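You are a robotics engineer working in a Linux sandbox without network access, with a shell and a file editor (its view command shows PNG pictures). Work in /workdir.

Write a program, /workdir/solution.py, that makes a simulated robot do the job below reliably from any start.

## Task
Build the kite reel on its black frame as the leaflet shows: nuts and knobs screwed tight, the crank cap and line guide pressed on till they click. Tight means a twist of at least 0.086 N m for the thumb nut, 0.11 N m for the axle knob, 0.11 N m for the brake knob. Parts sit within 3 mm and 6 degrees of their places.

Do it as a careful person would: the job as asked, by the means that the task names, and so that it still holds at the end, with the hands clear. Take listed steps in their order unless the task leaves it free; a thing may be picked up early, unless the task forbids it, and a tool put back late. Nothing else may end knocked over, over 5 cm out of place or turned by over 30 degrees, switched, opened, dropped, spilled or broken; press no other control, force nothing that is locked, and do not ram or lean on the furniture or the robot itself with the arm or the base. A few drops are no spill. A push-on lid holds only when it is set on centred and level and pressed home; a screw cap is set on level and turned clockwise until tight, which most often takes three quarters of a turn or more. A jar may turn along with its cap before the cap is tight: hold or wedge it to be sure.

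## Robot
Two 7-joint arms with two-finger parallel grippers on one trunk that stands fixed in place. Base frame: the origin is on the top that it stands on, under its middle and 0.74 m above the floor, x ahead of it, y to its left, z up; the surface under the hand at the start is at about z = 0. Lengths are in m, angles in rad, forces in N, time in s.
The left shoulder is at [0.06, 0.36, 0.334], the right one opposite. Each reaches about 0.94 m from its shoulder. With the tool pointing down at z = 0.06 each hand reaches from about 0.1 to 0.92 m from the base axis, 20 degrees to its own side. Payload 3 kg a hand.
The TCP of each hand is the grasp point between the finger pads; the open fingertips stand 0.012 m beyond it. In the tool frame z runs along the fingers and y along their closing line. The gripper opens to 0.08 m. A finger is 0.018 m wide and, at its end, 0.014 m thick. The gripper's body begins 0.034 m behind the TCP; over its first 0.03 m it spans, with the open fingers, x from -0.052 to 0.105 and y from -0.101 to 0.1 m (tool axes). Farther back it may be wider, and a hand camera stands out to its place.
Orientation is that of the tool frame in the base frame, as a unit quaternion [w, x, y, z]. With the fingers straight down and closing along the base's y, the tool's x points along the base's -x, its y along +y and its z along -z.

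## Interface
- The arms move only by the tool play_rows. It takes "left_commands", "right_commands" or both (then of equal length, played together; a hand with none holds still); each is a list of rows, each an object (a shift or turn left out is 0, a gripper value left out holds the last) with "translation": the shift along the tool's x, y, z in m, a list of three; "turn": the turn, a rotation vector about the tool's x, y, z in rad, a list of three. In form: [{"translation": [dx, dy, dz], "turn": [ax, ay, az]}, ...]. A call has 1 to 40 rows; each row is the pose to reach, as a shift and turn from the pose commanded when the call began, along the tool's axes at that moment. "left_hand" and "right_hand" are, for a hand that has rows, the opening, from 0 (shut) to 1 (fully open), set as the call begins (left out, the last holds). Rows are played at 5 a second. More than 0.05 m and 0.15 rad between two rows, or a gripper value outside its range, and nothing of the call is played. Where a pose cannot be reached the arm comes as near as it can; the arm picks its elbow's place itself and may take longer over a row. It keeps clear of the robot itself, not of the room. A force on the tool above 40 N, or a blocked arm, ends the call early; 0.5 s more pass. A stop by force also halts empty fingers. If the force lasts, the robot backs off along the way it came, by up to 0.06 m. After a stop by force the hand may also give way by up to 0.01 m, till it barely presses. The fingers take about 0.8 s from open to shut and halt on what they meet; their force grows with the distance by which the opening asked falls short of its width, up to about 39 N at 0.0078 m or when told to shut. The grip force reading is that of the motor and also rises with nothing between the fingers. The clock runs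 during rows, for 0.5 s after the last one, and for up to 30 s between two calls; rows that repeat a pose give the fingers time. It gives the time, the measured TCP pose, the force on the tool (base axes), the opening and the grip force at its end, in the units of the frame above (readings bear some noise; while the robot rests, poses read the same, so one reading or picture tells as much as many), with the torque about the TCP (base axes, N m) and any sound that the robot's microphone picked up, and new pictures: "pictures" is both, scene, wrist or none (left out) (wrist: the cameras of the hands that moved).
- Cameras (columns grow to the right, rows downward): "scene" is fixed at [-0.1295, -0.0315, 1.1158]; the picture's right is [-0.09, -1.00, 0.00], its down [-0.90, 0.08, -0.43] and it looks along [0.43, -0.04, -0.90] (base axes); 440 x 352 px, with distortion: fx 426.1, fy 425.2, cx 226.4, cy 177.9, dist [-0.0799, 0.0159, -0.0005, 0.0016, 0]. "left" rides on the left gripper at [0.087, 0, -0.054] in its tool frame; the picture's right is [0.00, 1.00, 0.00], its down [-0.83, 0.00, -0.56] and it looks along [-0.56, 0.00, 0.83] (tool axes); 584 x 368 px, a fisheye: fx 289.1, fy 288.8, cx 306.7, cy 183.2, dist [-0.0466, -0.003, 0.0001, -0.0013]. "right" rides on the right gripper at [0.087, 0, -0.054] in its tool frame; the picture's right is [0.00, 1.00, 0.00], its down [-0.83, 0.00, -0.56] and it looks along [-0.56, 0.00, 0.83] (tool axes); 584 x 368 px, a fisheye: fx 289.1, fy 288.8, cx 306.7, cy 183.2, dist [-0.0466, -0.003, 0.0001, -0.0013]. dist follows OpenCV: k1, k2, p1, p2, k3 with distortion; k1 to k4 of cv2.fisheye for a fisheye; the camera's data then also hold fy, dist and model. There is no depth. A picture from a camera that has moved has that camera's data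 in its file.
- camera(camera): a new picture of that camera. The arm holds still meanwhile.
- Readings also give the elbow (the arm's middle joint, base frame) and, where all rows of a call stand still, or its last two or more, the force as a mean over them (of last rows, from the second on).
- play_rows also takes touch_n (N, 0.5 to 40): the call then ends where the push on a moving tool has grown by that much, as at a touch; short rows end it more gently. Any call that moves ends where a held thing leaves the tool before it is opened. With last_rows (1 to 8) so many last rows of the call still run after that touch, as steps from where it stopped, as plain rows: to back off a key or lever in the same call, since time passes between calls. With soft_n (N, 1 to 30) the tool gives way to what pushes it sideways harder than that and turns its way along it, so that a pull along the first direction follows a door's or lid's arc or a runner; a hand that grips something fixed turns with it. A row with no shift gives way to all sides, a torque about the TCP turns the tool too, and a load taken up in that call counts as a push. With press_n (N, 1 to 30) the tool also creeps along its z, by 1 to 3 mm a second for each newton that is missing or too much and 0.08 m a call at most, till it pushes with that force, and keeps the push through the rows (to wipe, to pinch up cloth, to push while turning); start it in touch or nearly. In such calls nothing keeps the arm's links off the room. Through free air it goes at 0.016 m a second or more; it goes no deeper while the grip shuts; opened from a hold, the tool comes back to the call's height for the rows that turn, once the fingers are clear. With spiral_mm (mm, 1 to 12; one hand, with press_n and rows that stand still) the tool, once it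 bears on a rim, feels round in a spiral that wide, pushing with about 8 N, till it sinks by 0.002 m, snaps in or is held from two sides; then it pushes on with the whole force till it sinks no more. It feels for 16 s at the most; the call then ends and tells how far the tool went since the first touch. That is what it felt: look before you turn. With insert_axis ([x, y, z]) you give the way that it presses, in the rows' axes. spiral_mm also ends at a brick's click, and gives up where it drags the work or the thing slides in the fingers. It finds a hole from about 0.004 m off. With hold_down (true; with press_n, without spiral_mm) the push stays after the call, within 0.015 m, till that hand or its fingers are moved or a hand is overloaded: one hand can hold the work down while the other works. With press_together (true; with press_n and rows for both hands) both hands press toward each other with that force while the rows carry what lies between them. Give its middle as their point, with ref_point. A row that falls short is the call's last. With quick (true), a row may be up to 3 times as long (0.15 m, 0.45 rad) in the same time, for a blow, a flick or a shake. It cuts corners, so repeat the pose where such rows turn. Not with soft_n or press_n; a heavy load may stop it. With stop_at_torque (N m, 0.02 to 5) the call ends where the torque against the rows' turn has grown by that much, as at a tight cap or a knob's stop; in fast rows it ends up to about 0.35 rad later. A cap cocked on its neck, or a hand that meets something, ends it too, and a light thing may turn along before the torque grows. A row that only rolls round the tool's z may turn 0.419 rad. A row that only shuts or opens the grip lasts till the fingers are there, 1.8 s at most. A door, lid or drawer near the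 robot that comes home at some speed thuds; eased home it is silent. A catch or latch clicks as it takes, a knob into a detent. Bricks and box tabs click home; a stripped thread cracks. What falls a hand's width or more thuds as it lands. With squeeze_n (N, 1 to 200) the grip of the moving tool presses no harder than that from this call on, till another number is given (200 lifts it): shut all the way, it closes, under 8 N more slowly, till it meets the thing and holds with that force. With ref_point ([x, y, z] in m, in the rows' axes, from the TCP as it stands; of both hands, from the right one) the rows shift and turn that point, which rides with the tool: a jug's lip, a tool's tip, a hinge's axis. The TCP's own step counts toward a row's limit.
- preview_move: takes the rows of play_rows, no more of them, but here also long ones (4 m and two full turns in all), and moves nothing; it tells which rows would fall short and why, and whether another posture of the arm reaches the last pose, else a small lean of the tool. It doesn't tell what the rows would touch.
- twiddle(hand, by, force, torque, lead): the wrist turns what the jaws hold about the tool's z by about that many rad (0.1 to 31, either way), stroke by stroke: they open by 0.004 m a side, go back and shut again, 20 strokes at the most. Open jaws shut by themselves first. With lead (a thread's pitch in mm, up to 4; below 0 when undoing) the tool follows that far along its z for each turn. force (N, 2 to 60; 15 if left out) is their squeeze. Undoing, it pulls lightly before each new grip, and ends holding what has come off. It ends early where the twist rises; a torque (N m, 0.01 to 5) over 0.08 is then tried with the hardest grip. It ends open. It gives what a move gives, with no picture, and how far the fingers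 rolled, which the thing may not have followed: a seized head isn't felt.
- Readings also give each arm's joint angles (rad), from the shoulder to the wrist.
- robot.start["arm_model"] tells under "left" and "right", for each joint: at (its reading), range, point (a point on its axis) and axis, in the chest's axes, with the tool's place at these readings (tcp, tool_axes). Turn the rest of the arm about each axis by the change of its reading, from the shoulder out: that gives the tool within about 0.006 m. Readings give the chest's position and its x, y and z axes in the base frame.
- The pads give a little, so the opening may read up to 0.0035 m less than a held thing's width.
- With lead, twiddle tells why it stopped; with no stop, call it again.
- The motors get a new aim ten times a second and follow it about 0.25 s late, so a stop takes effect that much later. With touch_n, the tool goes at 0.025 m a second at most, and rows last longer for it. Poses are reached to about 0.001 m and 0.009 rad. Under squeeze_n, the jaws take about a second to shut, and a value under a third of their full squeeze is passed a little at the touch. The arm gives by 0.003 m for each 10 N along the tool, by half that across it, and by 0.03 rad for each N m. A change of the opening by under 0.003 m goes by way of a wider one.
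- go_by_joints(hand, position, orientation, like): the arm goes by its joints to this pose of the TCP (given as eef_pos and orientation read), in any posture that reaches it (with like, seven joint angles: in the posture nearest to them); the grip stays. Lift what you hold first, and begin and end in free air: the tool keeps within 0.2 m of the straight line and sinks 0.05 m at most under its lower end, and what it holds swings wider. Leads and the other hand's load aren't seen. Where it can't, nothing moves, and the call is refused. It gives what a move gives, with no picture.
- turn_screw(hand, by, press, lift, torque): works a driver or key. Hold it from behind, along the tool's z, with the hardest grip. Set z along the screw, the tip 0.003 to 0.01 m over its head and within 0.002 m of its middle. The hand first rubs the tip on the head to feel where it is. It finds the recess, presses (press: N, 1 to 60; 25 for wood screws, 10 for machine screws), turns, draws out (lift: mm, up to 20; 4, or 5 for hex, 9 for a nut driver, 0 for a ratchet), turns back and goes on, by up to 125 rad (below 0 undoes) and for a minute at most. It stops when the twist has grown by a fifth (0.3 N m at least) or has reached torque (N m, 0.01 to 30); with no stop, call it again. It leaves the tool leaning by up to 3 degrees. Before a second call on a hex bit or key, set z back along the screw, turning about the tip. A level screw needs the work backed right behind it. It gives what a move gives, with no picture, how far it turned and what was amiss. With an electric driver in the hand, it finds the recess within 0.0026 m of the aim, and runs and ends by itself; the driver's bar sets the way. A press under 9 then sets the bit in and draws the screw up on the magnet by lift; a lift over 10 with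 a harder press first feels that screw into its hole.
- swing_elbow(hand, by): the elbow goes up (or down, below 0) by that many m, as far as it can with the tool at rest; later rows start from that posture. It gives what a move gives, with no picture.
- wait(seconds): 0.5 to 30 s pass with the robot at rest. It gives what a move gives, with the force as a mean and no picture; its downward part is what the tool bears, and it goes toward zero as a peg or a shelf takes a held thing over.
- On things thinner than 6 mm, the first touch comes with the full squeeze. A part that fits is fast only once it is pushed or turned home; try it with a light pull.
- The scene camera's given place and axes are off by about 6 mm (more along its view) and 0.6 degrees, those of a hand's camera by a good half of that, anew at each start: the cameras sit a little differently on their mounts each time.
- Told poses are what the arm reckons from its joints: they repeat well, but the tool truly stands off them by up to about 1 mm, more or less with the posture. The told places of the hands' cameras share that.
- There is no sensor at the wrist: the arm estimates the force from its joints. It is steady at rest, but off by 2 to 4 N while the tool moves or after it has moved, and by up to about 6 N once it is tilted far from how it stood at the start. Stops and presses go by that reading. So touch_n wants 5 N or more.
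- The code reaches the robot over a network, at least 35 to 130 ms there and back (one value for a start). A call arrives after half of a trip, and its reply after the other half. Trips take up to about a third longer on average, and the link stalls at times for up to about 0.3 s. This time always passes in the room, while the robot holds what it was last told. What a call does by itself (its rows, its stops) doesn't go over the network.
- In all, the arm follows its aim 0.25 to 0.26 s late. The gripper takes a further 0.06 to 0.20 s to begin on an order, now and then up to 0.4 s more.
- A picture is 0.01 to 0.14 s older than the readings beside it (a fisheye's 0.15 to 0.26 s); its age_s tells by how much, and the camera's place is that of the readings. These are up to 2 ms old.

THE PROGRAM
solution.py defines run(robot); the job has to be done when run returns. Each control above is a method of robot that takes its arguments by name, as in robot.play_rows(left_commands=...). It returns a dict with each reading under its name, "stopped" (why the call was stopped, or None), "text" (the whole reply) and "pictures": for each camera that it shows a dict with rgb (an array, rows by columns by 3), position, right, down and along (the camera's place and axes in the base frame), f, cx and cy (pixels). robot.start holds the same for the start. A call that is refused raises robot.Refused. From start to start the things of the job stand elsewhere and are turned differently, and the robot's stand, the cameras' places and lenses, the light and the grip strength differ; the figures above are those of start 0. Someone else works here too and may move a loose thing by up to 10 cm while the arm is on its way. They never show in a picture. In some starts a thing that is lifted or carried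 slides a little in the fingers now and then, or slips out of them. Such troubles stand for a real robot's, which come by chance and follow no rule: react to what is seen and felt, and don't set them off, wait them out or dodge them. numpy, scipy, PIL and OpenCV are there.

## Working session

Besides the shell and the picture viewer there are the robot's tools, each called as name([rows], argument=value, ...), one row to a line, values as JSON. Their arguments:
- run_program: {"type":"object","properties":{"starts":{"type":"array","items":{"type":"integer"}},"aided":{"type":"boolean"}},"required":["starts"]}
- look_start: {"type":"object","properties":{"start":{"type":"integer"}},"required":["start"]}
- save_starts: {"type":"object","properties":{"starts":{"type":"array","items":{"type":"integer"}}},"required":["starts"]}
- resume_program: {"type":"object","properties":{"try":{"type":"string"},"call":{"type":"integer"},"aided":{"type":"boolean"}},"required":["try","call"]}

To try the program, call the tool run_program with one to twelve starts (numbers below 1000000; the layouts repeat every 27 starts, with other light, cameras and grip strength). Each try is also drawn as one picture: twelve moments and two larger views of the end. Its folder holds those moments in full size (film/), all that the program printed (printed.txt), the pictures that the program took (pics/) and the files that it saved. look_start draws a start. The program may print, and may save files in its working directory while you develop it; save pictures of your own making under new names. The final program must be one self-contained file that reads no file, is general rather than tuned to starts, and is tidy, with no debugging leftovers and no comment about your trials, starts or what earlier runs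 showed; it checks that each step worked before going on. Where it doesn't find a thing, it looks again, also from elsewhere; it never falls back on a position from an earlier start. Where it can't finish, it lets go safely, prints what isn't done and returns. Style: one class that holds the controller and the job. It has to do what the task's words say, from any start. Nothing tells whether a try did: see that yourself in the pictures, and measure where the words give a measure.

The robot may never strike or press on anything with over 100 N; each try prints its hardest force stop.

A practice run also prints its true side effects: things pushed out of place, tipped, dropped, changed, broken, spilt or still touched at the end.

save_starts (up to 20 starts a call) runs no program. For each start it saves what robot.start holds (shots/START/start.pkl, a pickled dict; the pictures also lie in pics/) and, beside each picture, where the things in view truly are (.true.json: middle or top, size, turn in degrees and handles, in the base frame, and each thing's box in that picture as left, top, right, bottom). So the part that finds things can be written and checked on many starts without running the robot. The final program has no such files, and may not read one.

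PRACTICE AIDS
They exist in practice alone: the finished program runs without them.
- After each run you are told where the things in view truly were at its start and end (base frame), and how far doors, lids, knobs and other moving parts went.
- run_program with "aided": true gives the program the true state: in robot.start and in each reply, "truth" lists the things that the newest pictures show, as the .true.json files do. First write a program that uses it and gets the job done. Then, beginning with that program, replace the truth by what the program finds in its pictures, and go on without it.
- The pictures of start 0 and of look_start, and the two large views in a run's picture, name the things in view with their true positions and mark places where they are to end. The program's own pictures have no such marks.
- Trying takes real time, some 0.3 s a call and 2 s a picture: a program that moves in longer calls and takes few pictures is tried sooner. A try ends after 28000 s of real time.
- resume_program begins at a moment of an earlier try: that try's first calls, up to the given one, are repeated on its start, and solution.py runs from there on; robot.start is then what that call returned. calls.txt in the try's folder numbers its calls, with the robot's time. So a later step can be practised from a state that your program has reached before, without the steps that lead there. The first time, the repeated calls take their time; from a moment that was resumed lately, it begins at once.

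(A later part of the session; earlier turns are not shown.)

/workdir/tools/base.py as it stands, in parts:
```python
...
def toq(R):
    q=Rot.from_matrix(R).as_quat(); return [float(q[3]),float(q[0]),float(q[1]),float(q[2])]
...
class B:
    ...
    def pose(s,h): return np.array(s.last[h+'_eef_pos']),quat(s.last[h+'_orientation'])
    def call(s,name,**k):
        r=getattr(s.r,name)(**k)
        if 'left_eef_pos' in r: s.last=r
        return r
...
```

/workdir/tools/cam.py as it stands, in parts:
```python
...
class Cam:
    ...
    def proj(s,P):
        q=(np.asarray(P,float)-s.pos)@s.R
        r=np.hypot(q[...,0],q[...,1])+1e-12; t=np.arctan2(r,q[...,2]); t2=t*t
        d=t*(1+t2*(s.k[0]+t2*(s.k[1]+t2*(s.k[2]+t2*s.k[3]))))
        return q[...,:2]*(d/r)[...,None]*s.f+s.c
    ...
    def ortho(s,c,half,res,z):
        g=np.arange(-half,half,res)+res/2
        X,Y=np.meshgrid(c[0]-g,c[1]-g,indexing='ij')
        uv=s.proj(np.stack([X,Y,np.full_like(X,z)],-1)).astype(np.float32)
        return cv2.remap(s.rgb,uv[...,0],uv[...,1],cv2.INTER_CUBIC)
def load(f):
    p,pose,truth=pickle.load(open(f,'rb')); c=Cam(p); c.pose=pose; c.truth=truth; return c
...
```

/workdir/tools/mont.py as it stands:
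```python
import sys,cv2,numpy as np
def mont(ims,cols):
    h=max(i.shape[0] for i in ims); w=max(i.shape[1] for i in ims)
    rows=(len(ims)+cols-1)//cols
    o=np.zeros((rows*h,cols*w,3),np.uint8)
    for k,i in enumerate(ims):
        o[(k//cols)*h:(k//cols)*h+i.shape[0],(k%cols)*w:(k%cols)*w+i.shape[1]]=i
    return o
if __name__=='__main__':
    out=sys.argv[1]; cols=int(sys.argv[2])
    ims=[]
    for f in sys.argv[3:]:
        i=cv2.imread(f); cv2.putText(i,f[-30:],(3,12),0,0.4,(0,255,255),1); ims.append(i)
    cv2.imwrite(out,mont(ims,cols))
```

run_program(starts=[0])

```text
start 0: the program ran to its end; ended at 89 s after 81 calls; force stops 1, the hardest at 40 N; side effects: none; picture: runs/005_start0/film.png
truly, at the start (base frame, m): reel spacer middle [0.451, -0.102, 0.005], turned -179.0 degrees; studded flange middle [0.429, 0.158, 0.022], turned -86.0 degrees; line spool middle [0.254, 0.297, 0.013], turned -49.0 degrees; crank flange middle [0.42, -0.374, 0.023], turned 40.0 degrees; ball bearing middle [0.445, 0.366, 0.004], turned -153.0 degrees; ball bearing middle [0.497, -0.064, 0.004], turned 21.0 degrees; crank grip middle [0.244, -0.064, 0.017], turned -37.0 degrees; thumb nut middle [0.25, -0.182, 0.009], turned 112.0 degrees; thumb nut middle [0.408, -0.221, 0.009], turned -7.0 degrees; thumb nut middle [0.409, -0.514, 0.009], turned -22.0 degrees; axle knob middle [0.527, -0.573, 0.01], turned -166.0 degrees; brake knob middle [0.332, -0.597, 0.011], turned -93.0 degrees; crank cap middle [0.224, 0.156, 0.006], turned 74.0 degrees; line guide middle [0.228, -0.108, 0.02], turned 159.0 degrees; leaflet middle [0.646, -0.096, 0.133], turned -90.0 degrees; reel frame middle [0.335, -0.107, 0.048], turned -90.0 degrees
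truly, at the end (base frame, m): reel spacer middle [0.451, -0.102, 0.005], turned -179.0 degrees; studded flange middle [0.429, 0.158, 0.022], turned -86.0 degrees; line spool middle [0.254, 0.297, 0.013], turned -49.0 degrees; crank flange middle [0.418, -0.374, 0.023], turned 39.0 degrees; ball bearing middle [0.445, 0.366, 0.004], turned -153.0 degrees; ball bearing middle [0.497, -0.064, 0.004], turned 21.0 degrees; crank grip middle [0.244, -0.064, 0.017], turned -37.0 degrees; thumb nut middle [0.25, -0.182, 0.009], turned 112.0 degrees; thumb nut middle [0.408, -0.221, 0.009], turned -7.0 degrees; thumb nut middle [0.409, -0.514, 0.009], turned -22.0 degrees; axle knob middle [0.527, -0.573, 0.01], turned -166.0 degrees; brake knob middle [0.332, -0.597, 0.011], turned -93.0 degrees; crank cap middle [0.224, 0.156, 0.006], turned 74.0 degrees; line guide middle [0.228, -0.108, 0.02], turned 159.0 degrees; reel frame middle [0.335, -0.107, 0.048], turned -90.0 degrees; leaflet middle [0.646, -0.096, 0.133], turned -90.0 degrees
; no clear posture reaches the last pose from here; it does with the tool turned by [0.192, 0.192, 0.0] rad about the base axes)', 'pictures': {}}
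left [0.032, 0.154, 0.03] 3.1 {'stopped': None, 'text': 'left hand would fall short: row 1, 2 (row 1: joint 2, 7 at its end (1 is at the shoulder); short by 0.16 m and 1.239 rad; another posture of the arm reaches the last pose)', 'left hand would fall short': 'row 1, 2 (row 1: joint 2, 7 at its end (1 is at the shoulder); short by 0.16 m and 1.239 rad; another posture of the arm reaches the last pose)', 'pictures': {}}
right [0.032, 0.154, 0.03] 0 {'stopped': None, 'text': 'right hand would fall short: row 1, 2 (row 1: the arm would meet the other arm; short by 0.331 m and 0.0 rad; another posture of the arm reaches the last pose)', 'right hand would fall short': 'row 1, 2 (row 1: the arm would meet the other arm; short by 0.331 m and 0.0 rad; another posture of the arm reaches the last pose)', 'pictures': {}}
right [0.032, 0.154, 0.03] 1.57 {'stopped': None, 'text': 'right hand would fall short: row 1, 2 (row 1: the arm would meet the other arm; short by 0.331 m and 0.785 rad; another posture of the arm reaches the last pose)', 'right hand would fall short': 'row 1, 2 (row 1: the arm would meet the other arm; short by 0.331 m and 0.785 rad; another posture of the arm reaches the last pose)', 'pictures': {}}
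right [0.032, 0.154, 0.03] -1.57 {'stopped': None, 'text': 'right hand would fall short: row 1, 2 (row 1: the arm would meet the other arm; short by 0.331 m and 0.785 rad; no clear posture reaches the last pose from here; it does with the tool turned by [0.367, 0.367, 0.0] rad about the base axes)', 'right hand would fall short': 'row 1, 2 (row 1: the arm would meet the other arm; short by 0.331 m and 0.785 rad; no clear posture reaches the last pose from here; it does with the tool turned by [0.367, 0.367, 0.0] rad about the base axes)', 'pictures': {}}
right [0.032, 0.154, 0.03] 3.1 {'stopped': None, 'text': 'right hand would fall short: row 1, 2 (row 1: the arm would meet the other arm; short by 0.331 m and 1.553 rad; no clear posture reaches the last pose from here; it does with the tool turned by [-0.017, -0.262, 0.0] rad about the base axes)', 'right hand would fall short': 'row 1, 2 (row 1: the arm would meet the other arm; short by 0.331 m and 1.553 rad; no clear posture reaches the last pose from here; it does with the tool turned by [-0.017, -0.262, 0.0] rad about the base axes)', 'pictures': {}}
```

```bash
cd /workdir/runs/005_start0; grep -v None printed.txt | cut -c1-250; grep "would fall\|'text'" printed.txt | sed "s/{'stopped': None, 'text': //; s/', '.*//" | cut -c1-260 | head -14; python3 ../../tools/mont.py ../../view/m.png 3 axle.png brake.png socket.png socket2.png blue.png blue2.png bearing.png guide.png cap.png red.png red2.png hand1.png hand2.png hand3.png
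```

```text
right -> [ 0.4564 -0.374   0.0411] err [-0.0003  0.0001  0.0181] [0.002 0.006 0.002] stopped in row 5 (right hand): the force on the tool passed its limit at 40 N (the readings are from after the stop); the commanded pose is now the measured one [0.2
right [0.12, -0.46, 0.015] 0 "right hand would fall short: row 1, 2 (row 1: the arm would meet the robot's body; short by 0.176 m and 0.0 rad; no clear posture reaches the last pose from here)", 'right hand would fall short': "row 1, 2 (row 1: the arm would me
right [0.12, -0.46, 0.015] 1.57 "right hand would fall short: row 1, 2 (row 1: the arm would meet the robot's body; short by 0.171 m and 0.925 rad; no clear posture reaches the last pose from here)", 'right hand would fall short': "row 1, 2 (row 1: the arm wou
right [0.12, -0.46, 0.015] -1.57 "right hand would fall short: row 1, 2 (row 1: the arm would meet the robot's body; short by 0.171 m and 0.925 rad; no clear posture reaches the last pose from here)", 'right hand would fall short': "row 1, 2 (row 1: the arm wo
right [0.12, -0.46, 0.015] 3.1 "right hand would fall short: row 1, 2 (row 1: the arm would meet the robot's body; short by 0.171 m and 1.815 rad; no clear posture reaches the last pose from here)", 'right hand would fall short': "row 1, 2 (row 1: the arm woul
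right [0.166, -0.555, 0.013] 0 "right hand would fall short: row 1, 2 (row 1: the arm would meet the robot's body; short by 0.12 m and 0.0 rad; another posture of the arm reaches the last pose)", 'right hand would fall short': "row 1, 2 (row 1: the arm would m
right [0.166, -0.555, 0.013] 1.57 "right hand would fall short: row 1, 2 (row 1: the arm would meet the robot's body; short by 0.12 m and 0.663 rad; another posture of the arm reaches the last pose)", 'right hand would fall short': "row 1, 2 (row 1: the arm wo
right [0.166, -0.555, 0.013] -1.57 "right hand would fall short: row 1, 2 (row 1: the arm would meet the robot's body; short by 0.119 m and 0.663 rad; another posture of the arm reaches the last pose)", 'right hand would fall short': "row 1, 2 (row 1: the arm 
right [0.166, -0.555, 0.013] 3.1 "right hand would fall short: row 1, 2 (row 1: the arm would meet the robot's body; short by 0.121 m and 1.309 rad; another posture of the arm reaches the last pose)", 'right hand would fall short': "row 1, 2 (row 1: the arm wo
left [0.03, -0.247, 0.013] 0 'left hand would fall short: row 1, 2 (row 1: the arm would meet the other arm; short by 0.134 m and 0.0 rad; no clear posture reaches the last pose from here)
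left [0.03, -0.247, 0.013] 1.57 "left hand would fall short: row 1, 2 (row 1: the arm would meet the robot's body; short by 0.13 m and 0.471 rad; no clear posture reaches the last pose from here)", 'left hand would fall short': "row 1, 2 (row 1: the arm would 
left [0.03, -0.247, 0.013] -1.57 'left hand would fall short: row 1, 2 (row 1: the arm would meet the other arm; short by 0.154 m and 0.541 rad; no clear posture reaches the last pose from here)
left [0.03, -0.247, 0.013] 3.1 "left hand would fall short: row 1, 2 (row 1: the arm would meet the robot's body; short by 0.231 m and 1.623 rad; no clear posture reaches the last pose from here)", 'left hand would fall short': "row 1, 2 (row 1: the arm would 
right [0.222, -0.5, 0.013] 0 "right hand would fall short: row 1, 2 (row 1: the arm would meet the robot's body; short by 0.07 m and 0.0 rad; another posture of the arm reaches the last pose)", 'right hand would fall short': "row 1, 2 (row 1: the arm would mee
right [0.222, -0.5, 0.013] 1.57 "right hand would fall short: row 1, 2 (row 1: the arm would meet the robot's body; short by 0.07 m and 0.524 rad; another posture of the arm reaches the last pose)", 'right hand would fall short': "row 1, 2 (row 1: the arm woul
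```

View /workdir/view/m.png

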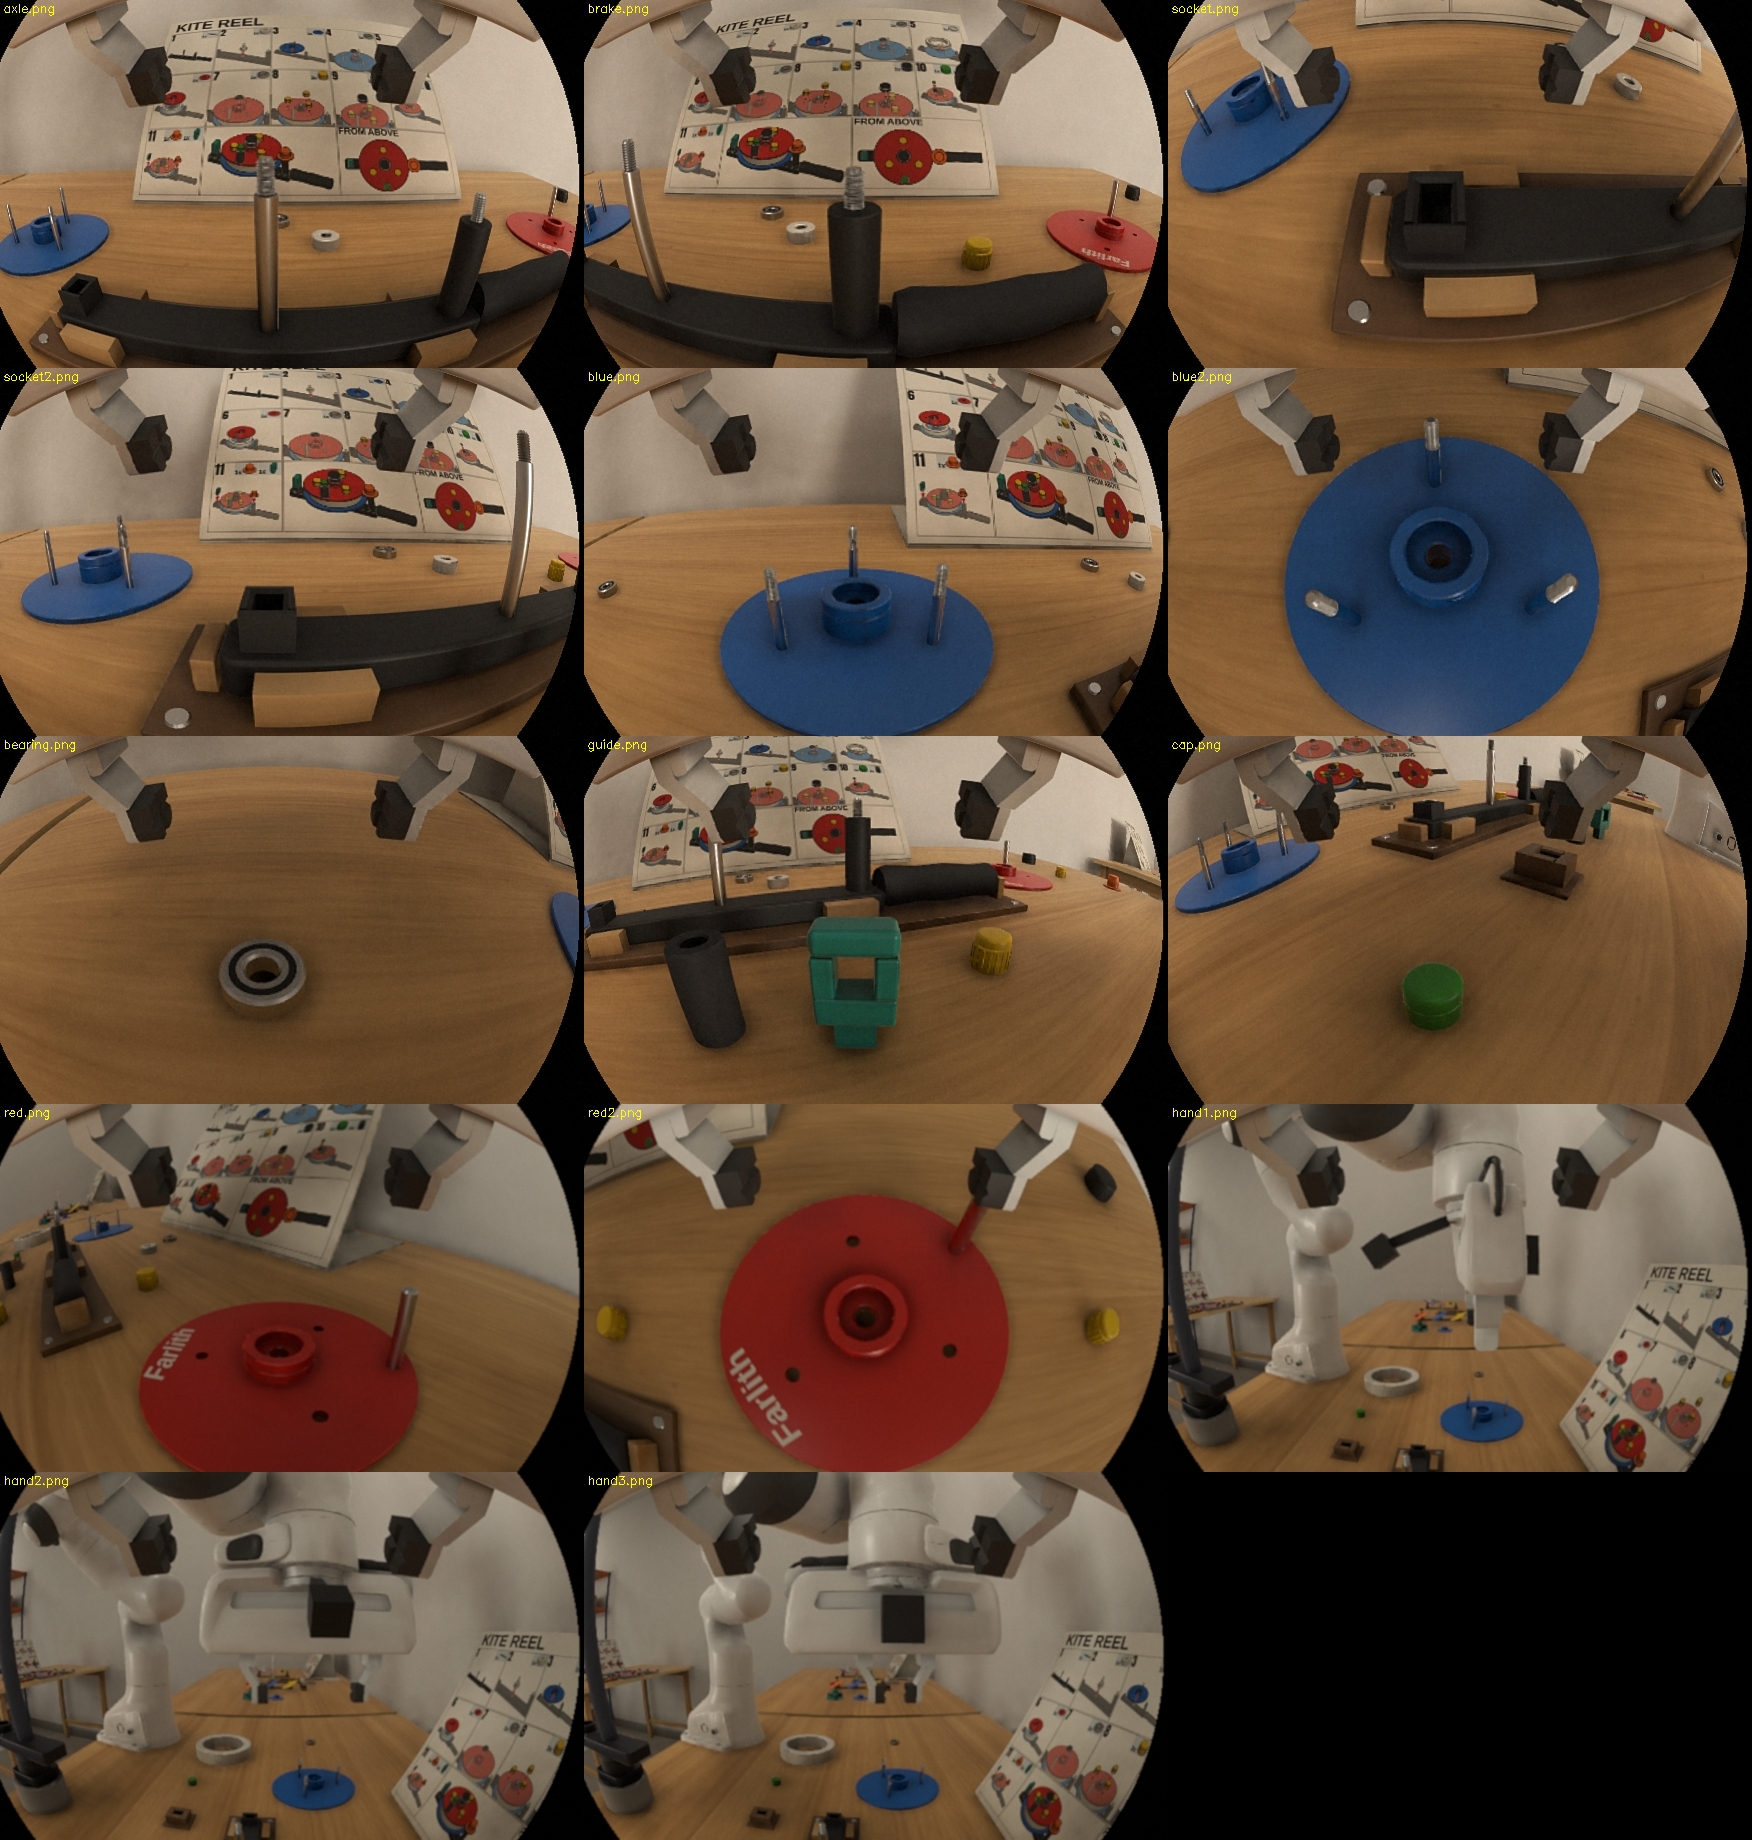

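```bash
cd /workdir; cat > tools/side.py <<'E'
import sys; sys.path.insert(0,'/workdir/tools')
from cam import *
from mont import mont
def side(c,P,half,z0,z1,res=0.0001,gain=1.5):
    d=np.array(P[:2])-c.pos[:2]; d/=np.linalg.norm(d); r=np.array([d[1],-d[0],0])
    u=np.arange(-half,half,res); z=np.arange(z1,z0,-res)
    X=np.array([P[0],P[1],0])+u[None,:,None]*r+z[:,None,None]*np.array([0,0,1])
    uv=c.proj(X).astype(np.float32)
    im=cv2.remap(c.rgb,uv[...,0],uv[...,1],cv2.INTER_CUBIC)[:,:,::-1]
    im=(255*(im/255.)**(1/gain)).astype(np.uint8).copy()
    for k in range(int(z0*1000),int(z1*1000)+1):
        y=int((z1-k/1000)/res); cv2.line(im,(0,y),(12 if k%5==0 else 5,y),(0,255,255))
        if k%5==0: cv2.putText(im,str(k),(14,y+4),0,.35,(0,255,255))
    for k in range(-int(half*1000),int(half*1000)+1):
        x=int((half+k/1000)/res); cv2.line(im,(x,0),(x,12 if k%5==0 else 5),(0,255,255))
    return im
def top(c,P,half,z,res=0.0001,gain=1.5):
    im=c.ortho(P,half,res,z)[:,:,::-1]
    im=(255*(im/255.)**(1/gain)).astype(np.uint8).copy()
    for k in range(-int(half*1000),int(half*1000)+1):
        x=int((half+k/1000)/res); cv2.line(im,(x,0),(x,12 if k%5==0 else 5),(0,255,255)); cv2.line(im,(0,x),(12 if k%5==0 else 5,x),(0,255,255))
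    return im
E
python3 - <<'E'
import sys; sys.path.insert(0,'tools')
from side import *
d='runs/005_start0/'
L=lambda n:load(d+n+'.pkl')
a=[side(L('axle'),[.335,-.06],.012,0.01,.095),side(L('brake'),[.335,-.145],.012,0.01,.095),side(L('guide'),[.228,-.108],.018,-0.01,.05),side(L('blue'),[.429,.158],.05,-0.02,.06)]
H=max(i.shape[0] for i in a)
cv2.imwrite('view/m.png',np.hstack([np.pad(i,((0,H-i.shape[0]),(0,0),(0,0))) for i in a]))
a=[top(L('socket'),[.335,.032],.02,0.03),top(L('blue2'),[.429,.158],.02,0.02),top(L('red2'),[.418,-.374],.02,0.016),top(L('bearing'),[.445,.366],.02,0.007)]
cv2.imwrite('view/m2.png',mont(a,4))
E
```

```text
(no output)
```

View /workdir/view/m.png

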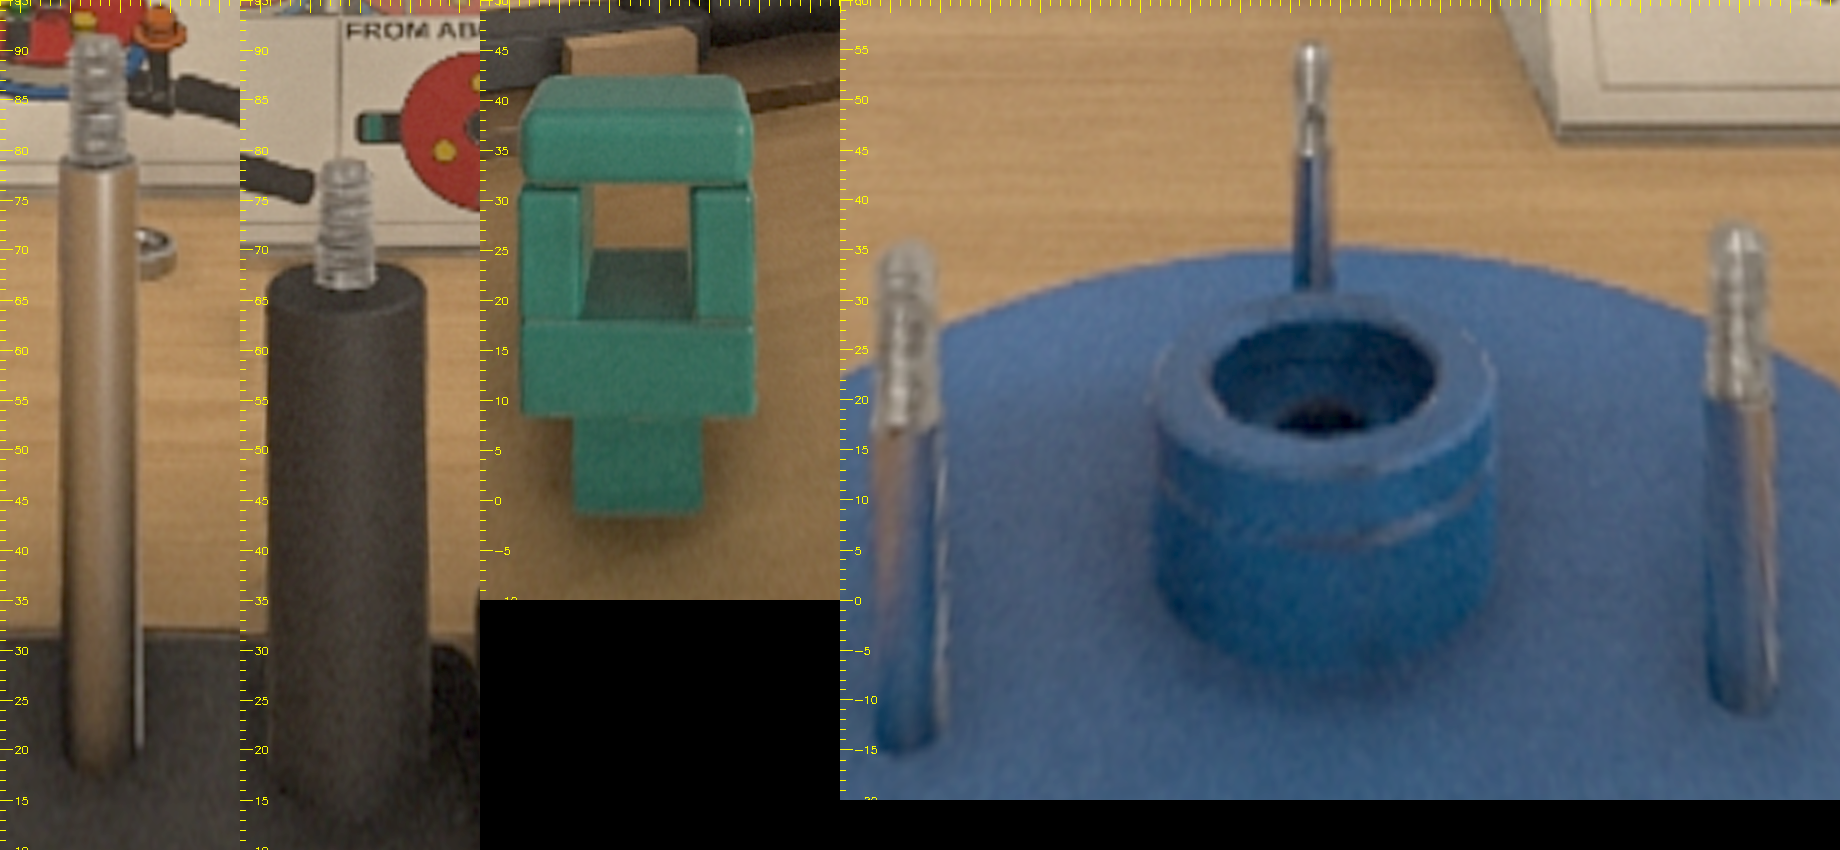

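View /workdir/view/m2.png

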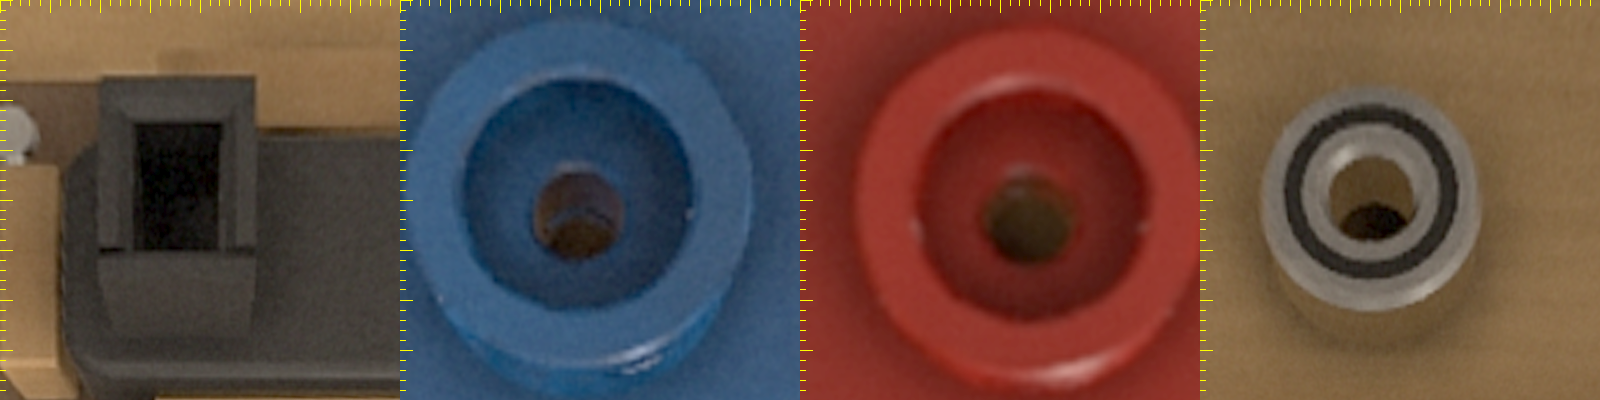

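```bash
cd /workdir; python3 - <<'E'
import sys; sys.path.insert(0,'tools')
from side import *
np.set_printoptions(precision=4,suppress=True,linewidth=150)
for i in (0,5):
  s=pickle.load(open(f'shots/{i}/start.pkl','rb'))
  for h in ('left','right'):
    m=s['arm_model'][h]; R=np.eye(3); t=np.zeros(3); P=[];A=[]
    for a,p,q in zip(m['axis'],m['point'],m['at']):
        a=np.array(a);p=np.array(p); P.append(R@p+t); A.append(R@a)
        r=Rot.from_rotvec(-q*a/np.linalg.norm(a)).as_matrix(); t=t+R@(p-r@p); R=R@r
    if i==0: print(h,np.hstack([P,A]),R@m['tcp']+t,R@np.array(m['tool_axes']).T,sep='\n')
import glob
ang=[]
for f in glob.glob('runs/00[45]*/*.pkl'):
    c=load(f); ang.append(np.r_[Rot.from_matrix(c.pose[1].T@c.R@np.array([[0,-1,0],[1,0,0],[0,0,1.]]).T).as_rotvec(),c.pose[1].T@(c.pos-c.pose[0])])
print(np.mean(ang,0),np.std(ang,0))
E
python3 tools/mont.py view/m.png 4 shots/{13,18,6,14,22,26,17,23}/pics/000_scene.png
```

```text
left
[[ 0.06    0.36    0.      0.      0.     -1.    ]
 [ 0.06    0.36    0.      0.      1.      0.    ]
 [ 0.06    0.36    0.316   0.0001 -0.     -1.    ]
 [ 0.1425  0.36    0.316  -0.      1.      0.0001]
 [ 0.06    0.36    0.7     0.0001  0.     -1.    ]
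 [ 0.06    0.36    0.7     0.0001  1.0001  0.    ]
 [-0.028   0.36    0.8069  0.0001  0.0001 -1.    ]]
[-0.0281  0.36    0.9069]
[[ 1.      0.0002 -0.0001]
 [-0.0002  1.     -0.0001]
 [ 0.0001  0.0001  1.    ]]
right
[[ 0.06   -0.36    0.      0.      0.      1.    ]
 [ 0.06   -0.36    0.      0.      1.      0.    ]
 [ 0.0601 -0.36    0.3161  0.0001  0.      1.    ]
 [ 0.1425 -0.36    0.316  -0.      1.     -0.0001]
 [ 0.0601 -0.36    0.7001  0.      0.0001  1.    ]
 [ 0.0601 -0.36    0.7001  0.      1.     -0.0001]
 [-0.0279 -0.36    0.807  -0.      0.0001  1.    ]]
[-0.0279 -0.36    0.907 ]
[[ 1.     -0.0001 -0.    ]
 [ 0.0001  1.      0.0001]
 [ 0.     -0.0001  1.    ]]
[ 0.0019 -0.5982 -0.      0.0867 -0.0002 -0.0541] [0.0009 0.0012 0.0009 0.0002 0.0004 0.0003]
```

View /workdir/view/m.png

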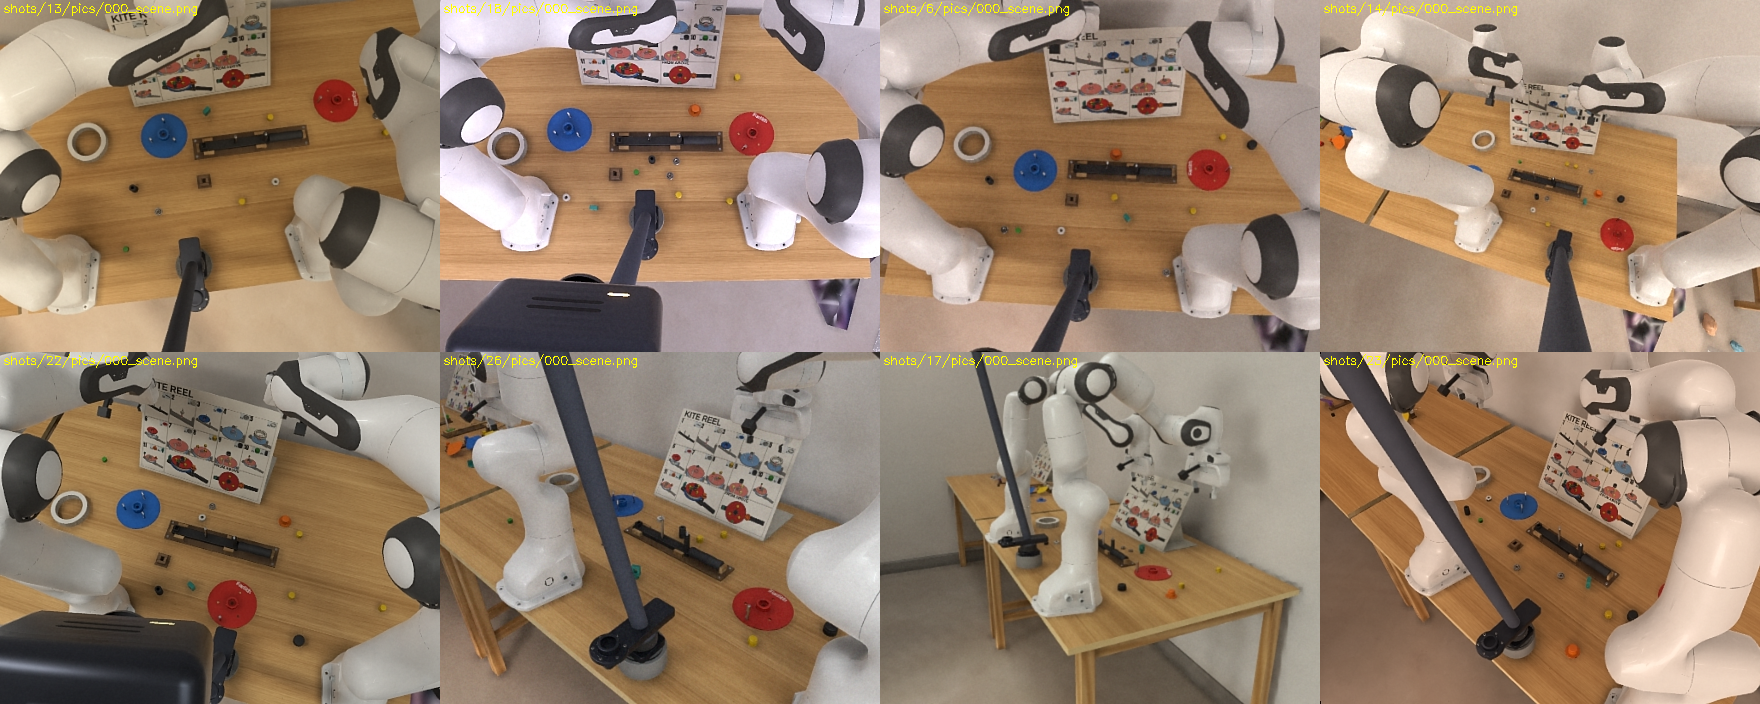

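```bash
cd /workdir; mkdir -p src; cat > tools/kin.py <<'E'
import numpy as np
SIDE={'left':1.0,'right':-1.0}
LIM=np.array([[-2.86234, 2.86234], [-1.72788, 1.72788], [-2.86234, 2.86234], [0.10472, 3.03687], [-2.86234, 2.86234], [-0.57596, 3.12414], [-3.64774, 2.07694]])
def rot(axis, angle):
    angle=np.asarray(angle,float); i,j=(axis+1)%3,(axis+2)%3
    m=np.zeros(angle.shape+(3,3)); m[...,axis,axis]=1
    m[...,i,i]=m[...,j,j]=np.cos(angle); m[...,j,i]=np.sin(angle); m[...,i,j]=-np.sin(angle)
    return m
OFF=np.array([[0,0,0],[0,0,0],[0,0,.316],[.0825,0,0],[-.0825,0,.384],[0,0,0],[-.088,0,0]])
def fk(h,q):
    q=np.asarray(q,float); s=-SIDE[h]
    p=np.broadcast_to([.06,.36*SIDE[h],.334],q.shape[:-1]+(3,)); R=np.eye(3); F=[]
    for k in range(7):
        p=p+R@OFF[k]; R=R@(rot(1,q[...,k]) if k%2 else rot(2,s*q[...,k])); F.append((p,R))
    F[6]=(p+R[...,2]*.207,R)
    return F
def ik(h,p,R,q7=None):
    s=-SIDE[h]
    if q7 is None: q7=np.arange(LIM[6,0],LIM[6,1],.06)
    q7=np.repeat(q7,4); a=np.tile([1,1,-1,-1],len(q7)//4); b=np.tile([1,-1,1,-1],len(q7)//4)
    R6=R@rot(2,-s*q7); v=np.array([.06,.36*SIDE[h],.334])-(p-.207*R[:,2]+.088*R6[...,0])
    l1,l2=np.hypot(.316,.0825),np.hypot(.384,.0825)
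    with np.errstate(invalid='ignore'):
        q4=np.arccos(((v*v).sum(1)-l1*l1-l2*l2)/(2*l1*l2))+np.arctan2(.0825,.316)+np.arctan2(.0825,.384)
        v4=-rot(1,-q4)@(OFF[2]+OFF[3])-OFF[4]; v6=np.einsum('nij,ni->nj',R6,v)
        q6=a*np.arccos(v4[:,2]/np.hypot(v6[:,0],v6[:,2]))-np.arctan2(v6[:,0],v6[:,2])
    q6=(q6+1.8)%(2*np.pi)-1.8
    v5=np.einsum('nij,nj->ni',rot(1,q6),v6)
    t5=np.arctan2(v4[:,1],v4[:,0])-np.arctan2(v5[:,1],v5[:,0]); t5=(t5+np.pi)%(2*np.pi)-np.pi
    R3=R6@rot(1,-q6)@rot(2,-t5)@rot(1,-q4)
    q=np.stack([s*np.arctan2(b*R3[:,1,2],b*R3[:,0,2]),b*np.arccos(np.clip(R3[:,2,2],-1,1)),s*np.arctan2(b*R3[:,2,1],-b*R3[:,2,0]),q4,s*t5,q6,q7],1)
    return q[np.all((q>LIM[:,0])&(q<LIM[:,1]),1)]
BALLS=[(1,[[0,.055,0,.065],[0,-.055,0,.065],[0,0,.09,.062],[0,0,.16,.06],[0,0,.23,.06]]),
 (3,[[0,.055,0,.058],[0,-.055,0,.058]]),
 (4,[[0,0,-.31,.06],[0,0,-.25,.06],[0,.03,-.2,.055],[0,.075,-.15,.035],[0,.08,-.1,.035],[0,.08,-.05,.04],[0,.065,0,.055]]),
 (5,[[0,0,0,.05]]),
 (6,[[0,0,-.25,.048],[0,0,-.2,.048],[0,0,-.14,.048],[0,.06,-.125,.03],[0,-.06,-.125,.03],[0,-.07,-.065,.036],[0,-.035,-.067,.038],[-.012,0,-.067,.042],[0,.035,-.067,.038],[0,.07,-.065,.036],[.087,0,-.056,.021],[.055,0,-.075,.012],[0,.03,-.01,.024],[0,-.03,-.01,.024]])]
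RAD=np.concatenate([np.array(b)[:,3] for _,b in BALLS])
def balls(h,q):
    F=fk(h,q); return np.concatenate([F[k][0][...,None,:]+np.array(b)[:,:3]@np.swapaxes(F[k][1],-1,-2) for k,b in BALLS],-2)
BODY=np.array([[x,y*s+dy,z,r] for s in (1,-1) for y in (.36,) for x,dy,z,r in [(.06,0,.03,.075),(.06,0,.09,.07),(.06,0,.15,.062),(.06,0,.21,.062),(.06,0,.27,.065),(-.02,.035,.02,.065),(-.02,-.035,.02,.065),(-.02,0,.07,.065)]]+[[0,0,.03,.055],[0,0,.08,.055],[.04,0,.11,.035]]+[[-.02-.05*z,0,z,.03] for z in np.arange(.15,1,.05)])
def gap(c,r,O): return (np.linalg.norm(c[...,:,None,:]-O[...,None,:,:3],axis=-1)-r[:,None]-O[...,None,:,3]).min((-1,-2))
def clear(h,q,qo):
    c=balls(h,q); o='left' if h=='right' else 'right'
    O=np.vstack([BODY,np.c_[balls(o,qo),RAD]]); own=np.concatenate([c,np.broadcast_to(RAD[:,None],c.shape[:-1]+(1,))],-1)
    return np.stack([gap(c[...,5:,:],RAD[5:],O),gap(c[...,14:,:],RAD[14:],own[...,:5,:]),gap(c[...,20:,:],RAD[20:],own[...,5:13,:]),(c[...,:27,2]-RAD[:27]).min(-1)],-1)
def pose(yaw,lean=0): return rot(2,yaw)@rot(1,-lean)@np.diag([-1.,1,-1])
E
python3 - <<'E'
import sys; sys.path.insert(0,'tools')
from kin import *
import pickle,time
np.set_printoptions(precision=3,suppress=True,linewidth=150)
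s=pickle.load(open('shots/0/start.pkl','rb'))
for h in SIDE:
    q=s[h+'_joint angles']; p,R=fk(h,q)[6]; print(p,s[h+'_eef_pos'])
    t=time.time(); Q=ik(h,p,R); print(len(Q),time.time()-t,np.abs(fk(h,Q)[6][0]-p).max(),np.abs(fk(h,Q)[6][1]-R).max(),Q[np.abs(Q-q).sum(1).argmin()],q)
park={h:np.array([-1.1,-.3,0,2.2,0,1.24,-.3]) for h in SIDE}
print(fk('left',park['left'])[6],fk('right',park['right'])[6][0])
for h,p in (('right',[0.12,-0.46,0.018]),('right',[0.166,-0.555,0.013]),('left',[0.03,-0.247,0.013]),('right',[0.03,-0.247,0.013]),('right',[0.222,-0.5,0.013]),('left',[0.032,0.154,0.03]),('right',[0.032,0.154,0.03]),('right',[0.065,0.241,0.013]),('left',[0.096,0.017,0.013]),('left',[.285,.19,.1]),('left',[.335,.24,.1])):
  print(h,p)
  for lean in (0,.4,.8,-.4,-.8):
    o=[]
    for yaw in np.arange(0,6.2,np.pi/8):
        Q=ik(h,np.array(p),pose(yaw,lean)); Q=Q[np.minimum(Q-LIM[:,0],LIM[:,1]-Q).min(1)>.08]
        o.append(int(clear(h,Q,park[h]).min(1).max()*1000) if len(Q) else -99)
    print('  ',lean,o)
E
```

```text
[ 0.545 -0.047  0.33 ] [0.5451, -0.0466, 0.3302]
42 0.0011785030364990234 4.440892098500626e-16 8.363535558553181e-16 [ 0.53   0.264  0.186  1.731 -0.052  1.153  0.732] [0.639, 0.26, 0.065, 1.731, -0.017, 1.152, 0.71]
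[ 0.446 -0.468  0.279] [0.4458, -0.4676, 0.2792]
59 0.0007181167602539062 4.996003610813204e-16 6.333909091660317e-16 [-0.313 -0.38   0.041  2.616  0.019  0.906 -0.288] [-0.295, -0.38, 0.023, 2.616, 0.01, 0.906, -0.281]
(array([0.27 , 0.773, 0.407]), array([[-0.697, -0.717,  0.001],
       [-0.717,  0.697,  0.001],
       [-0.002,  0.   , -1.   ]])) [ 0.27  -0.773  0.407]
right [0.12, -0.46, 0.018]
   0 [-99, -99, -99, -99, -99, -99, -99, -99, -99, -99, -99, -99, -99, -99, -99, -99]
   0.4 [-99, -58, -36, -7, 9, 14, 14, 6, -14, -42, -61, -99, -99, -99, -99, -99]
   0.8 [-64, -47, -99, -26, -26, -26, -26, -26, -26, -26, -53, -64, -81, -83, -77, -81]
   -0.4 [-14, -42, -61, -99, -99, -99, -99, -99, -99, -58, -36, -7, -16, -29, -27, -11]
   -0.8 [-1, -25, -53, -64, -81, -83, -77, -81, -64, -47, -99, 0, 12, 9, 10, 9]
right [0.166, -0.555, 0.013]
   0 [38, 38, 38, 38, 38, 38, 38, 38, 38, 38, 38, 38, 38, 38, 38, 38]
   0.4 [9, 9, 9, 9, 9, 9, 9, 9, 9, 9, 9, 9, 9, -99, -99, 9]
   0.8 [-31, -31, -31, -31, -31, -31, -31, -31, -31, -31, -31, -31, -31, -99, -35, -31]
   -0.4 [28, 28, 28, 28, 28, -99, -99, 28, 28, 28, 28, 28, 28, 28, 28, 28]
   -0.8 [9, 9, 9, 9, 0, -99, -35, 9, 9, 9, 9, 9, 9, 9, 9, 9]
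left [0.03, -0.247, 0.013]
   0 [-52, -56, -38, -49, -46, -52, -36, -46, -52, -56, -38, -12, -8, -22, -36, -46]
   0.4 [-51, -56, -60, -63, -69, -76, -51, -52, -59, -42, -14, 6, -4, -15, -28, -43]
   0.8 [-61, -55, -67, -84, -79, -87, -84, -67, -56, -31, -31, -31, -31, -31, -31, -47]
   -0.4 [-59, -42, -14, -14, -28, -30, -28, -43, -51, -56, -57, -41, -69, -76, -51, -52]
   -0.8 [-56, -28, -1, 9, -1, -13, -22, -47, -61, -55, -67, -84, -79, -87, -84, -67]
right [0.03, -0.247, 0.013]
   0 [-99, -99, -99, -99, -99, -99, -99, -99, -99, -99, -99, -99, -99, -99, -99, -99]
   0.4 [-51, -56, -99, -99, -99, -99, -99, -99, -59, -42, -14, 6, -4, -15, -28, -43]
   0.8 [-99, -55, -67, -84, -79, -87, -84, -67, -56, -31, -31, -31, -31, -31, -31, -47]
   -0.4 [-59, -42, -14, -14, -28, -30, -28, -43, -51, -56, -99, -99, -99, -99, -99, -99]
   -0.8 [-56, -28, -1, 9, -1, -13, -22, -47, -99, -55, -67, -84, -79, -87, -84, -67]
right [0.222, -0.5, 0.013]
   0 [38, 38, 38, 38, 38, 38, 38, 38, 38, 38, 38, 38, 38, 38, 37, 38]
   0.4 [9, 9, 9, 9, 9, 9, 9, 9, 9, 9, 9, 9, 9, 9, -99, -99]
   0.8 [-31, -31, -31, -31, -31, -31, -31, -31, -31, -31, -31, -31, -31, -31, -99, -34]
   -0.4 [28, 28, 28, 28, 28, 24, -99, -99, 28, 28, 28, 28, 28, 28, 28, 28]
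   -0.8 [9, 9, 9, 9, 9, -10, -99, -34, 8, 9, 9, 9, 9, 9, 9, 9]
left [0.032, 0.154, 0.03]
   0 [0, 16, 21, -2, -1, 22, 16, 0, 0, 16, 41, 34, 31, 27, 16, 0]
   0.4 [-6, -3, 7, -13, -12, 15, -3, -5, 11, 26, 25, -99, -99, -99, 18, 10]
   0.8 [-14, -17, -23, -63, -26, -23, -17, -14, -14, -14, -14, -99, -99, -14, -14, -14]
   -0.4 [11, 27, 25, -99, -99, -99, 32, 10, -6, -3, 7, -7, 8, 15, -3, -5]
   -0.8 [24, 18, 4, -99, -99, -5, 14, 9, -5, -17, -23, -63, -26, -23, -17, -4]
right [0.032, 0.154, 0.03]
   0 [0, 11, 21, -2, -1, 19, 16, 0, 0, 16, 17, 20, 17, 21, 16, 0]
   0.4 [-6, -5, -18, -13, -12, 15, -3, -5, 11, 26, 21, 3, 0, -3, 18, 10]
   0.8 [-14, -17, -23, -63, -26, -23, -17, -14, -14, -14, -14, -52, -70, -14, -14, -14]
   -0.4 [11, 27, 21, 3, 0, 20, 32, 10, -6, -6, -4, -7, 8, 15, -3, -5]
   -0.8 [24, 18, 4, -52, -70, -5, 14, 9, -5, -17, -23, -63, -26, -23, -17, -4]
right [0.065, 0.241, 0.013]
   0 [-55, -46, -24, -17, -4, -3, -16, -41, -55, -46, -24, -32, -52, -38, -27, -41]
   0.4 [-50, -31, -24, -4, 9, 9, 5, -19, -45, -58, -45, -55, -78, -62, -65, -57]
   0.8 [-45, -45, -31, -31, -31, -31, -31, -31, -34, -60, -69, -76, -89, -70, -76, -63]
   -0.4 [-45, -58, -45, -55, -78, -62, -42, -57, -50, -31, -24, -19, -29, -23, -4, -19]
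   -0.8 [-34, -60, -69, -76, -89, -70, -76, -63, -45, -45, -23, 2, 9, 9, 8, -3]
left [0.096, 0.017, 0.013]
   0 [-53, -50, -18, -37, -59, -58, -34, -18, -21, -21, -20, -37, -59, -58, -34, -22]
   0.4 [-57, -53, -40, -60, -62, -37, -8, 0, 2, 2, 1, -11, -40, -64, -58, -35]
   0.8 [-67, -65, -62, -65, -45, -31, -31, -31, -31, -31, -31, -31, -99, -49, -65, -62]
   -0.4 [-35, -43, -25, -11, -40, -64, -58, -35, -46, -50, -40, -60, -62, -37, -8, -15]
   -0.8 [-16, -17, -14, -7, -99, -49, -65, -62, -67, -65, -62, -65, -45, -15, -3, -11]
left [0.285, 0.19, 0.1]
   0 [124, 125, 115, 117, 125, 125, 125, 125, 124, 125, 115, 117, 125, 125, 113, 116]
   0.4 [45, 96, 96, 96, 96, 96, 96, 96, 96, 96, 91, 96, 96, 62, 78, 48]
   0.8 [23, -8, 55, 55, 55, 55, 55, 55, 55, 55, 55, 55, 55, 5, -99, -99]
   -0.4 [115, 114, 89, 110, 107, 68, 80, 82, 50, 96, 73, 115, 115, 115, 115, 115]
   -0.8 [96, 96, 96, 85, 82, 5, -99, -99, 23, -5, 96, 96, 96, 96, 96, 96]
left [0.335, 0.24, 0.1]
   0 [125, 124, 125, 125, 125, 125, 125, 125, 125, 124, 124, 118, 125, 125, 122, 115]
   0.4 [48, 80, 96, 96, 96, 96, 96, 96, 96, 96, 96, 96, 96, 96, 96, 42]
   0.8 [3, 55, 55, 55, 55, 55, 55, 55, 55, 55, 55, 55, 55, 55, 0, -99]
   -0.4 [115, 115, 115, 86, 115, 113, 100, 42, 108, 80, 108, 115, 115, 115, 115, 115]
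   -0.8 [96, 96, 96, 96, 96, 57, 0, -99, 2, 62, 88, 96, 96, 96, 96, 96]
```

```bash
cd /workdir; cat tools/base.py tools/kin.py > solution.py; cat >> solution.py <<'E'
import time
def run(robot):
    b=B(robot); log=[]
    park=np.array([-1.1,-.3,0,2.2,0,1.24,-.3])
    def gj(h,q):
        p,R=fk(h,q)[6]
        r=b.call('go_by_joints',hand=h,position=p.tolist(),orientation=toq(R),like=list(map(float,q)))
        print(h,np.round(q,2),r[h+'_joint angles'],r['time'],r['stopped'],np.round(b.pose(h)[0]-p,4)); return r
    def prev(h,p,R):
        p0,R0=b.pose(h)
        return robot.preview_move(**{h+'_commands':[{'translation':(R0.T@(p-p0)).tolist(),'turn':Rot.from_matrix(R0.T@R).as_rotvec().tolist()}]})['text']
    print(gj('right',park)['text'])
    for h,P,yaws in (('left',[0.03,-0.247,0.013],(-2.4,-2,-1.6,-1.2)),('left',[0.096,0.017,0.013],(2.7,3.1,3.6)),('right',[0.12,-0.46,0.018],(1.2,1.6,2.0,2.4)),('right',[0.065,0.241,0.013],(1.2,1.6,2.0)),('left',[0.065,0.241,0.013],(1.2,1.6,2.0))):
        o='left' if h=='right' else 'right'
        gj(o,park); gj(h,np.array([.3,0,0,2.2,0,.94,.3]))
        for yaw in yaws:
            for y,l in ((yaw,0),(yaw,.25),(yaw,.5),(yaw+np.pi,0),(yaw+np.pi,-.3),(yaw+np.pi,-.6),(yaw+np.pi,-.85)):
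                R=pose(y,l); t=time.time(); txt=prev(h,np.array(P),R)
                Q=ik(h,np.array(P),R); c=clear(h,Q,park)[:,:3] if len(Q) else np.zeros((1,3))-.999
                print(h,P,round(y,2),l,len(Q),np.round(c[c.min(1).argmax()]*1000),'OK' if 'another' in txt or 'short' not in txt else 'no '+txt.split('from here')[-1][30:60],round(time.time()-t,1))
E
```

```text
(no output)
```

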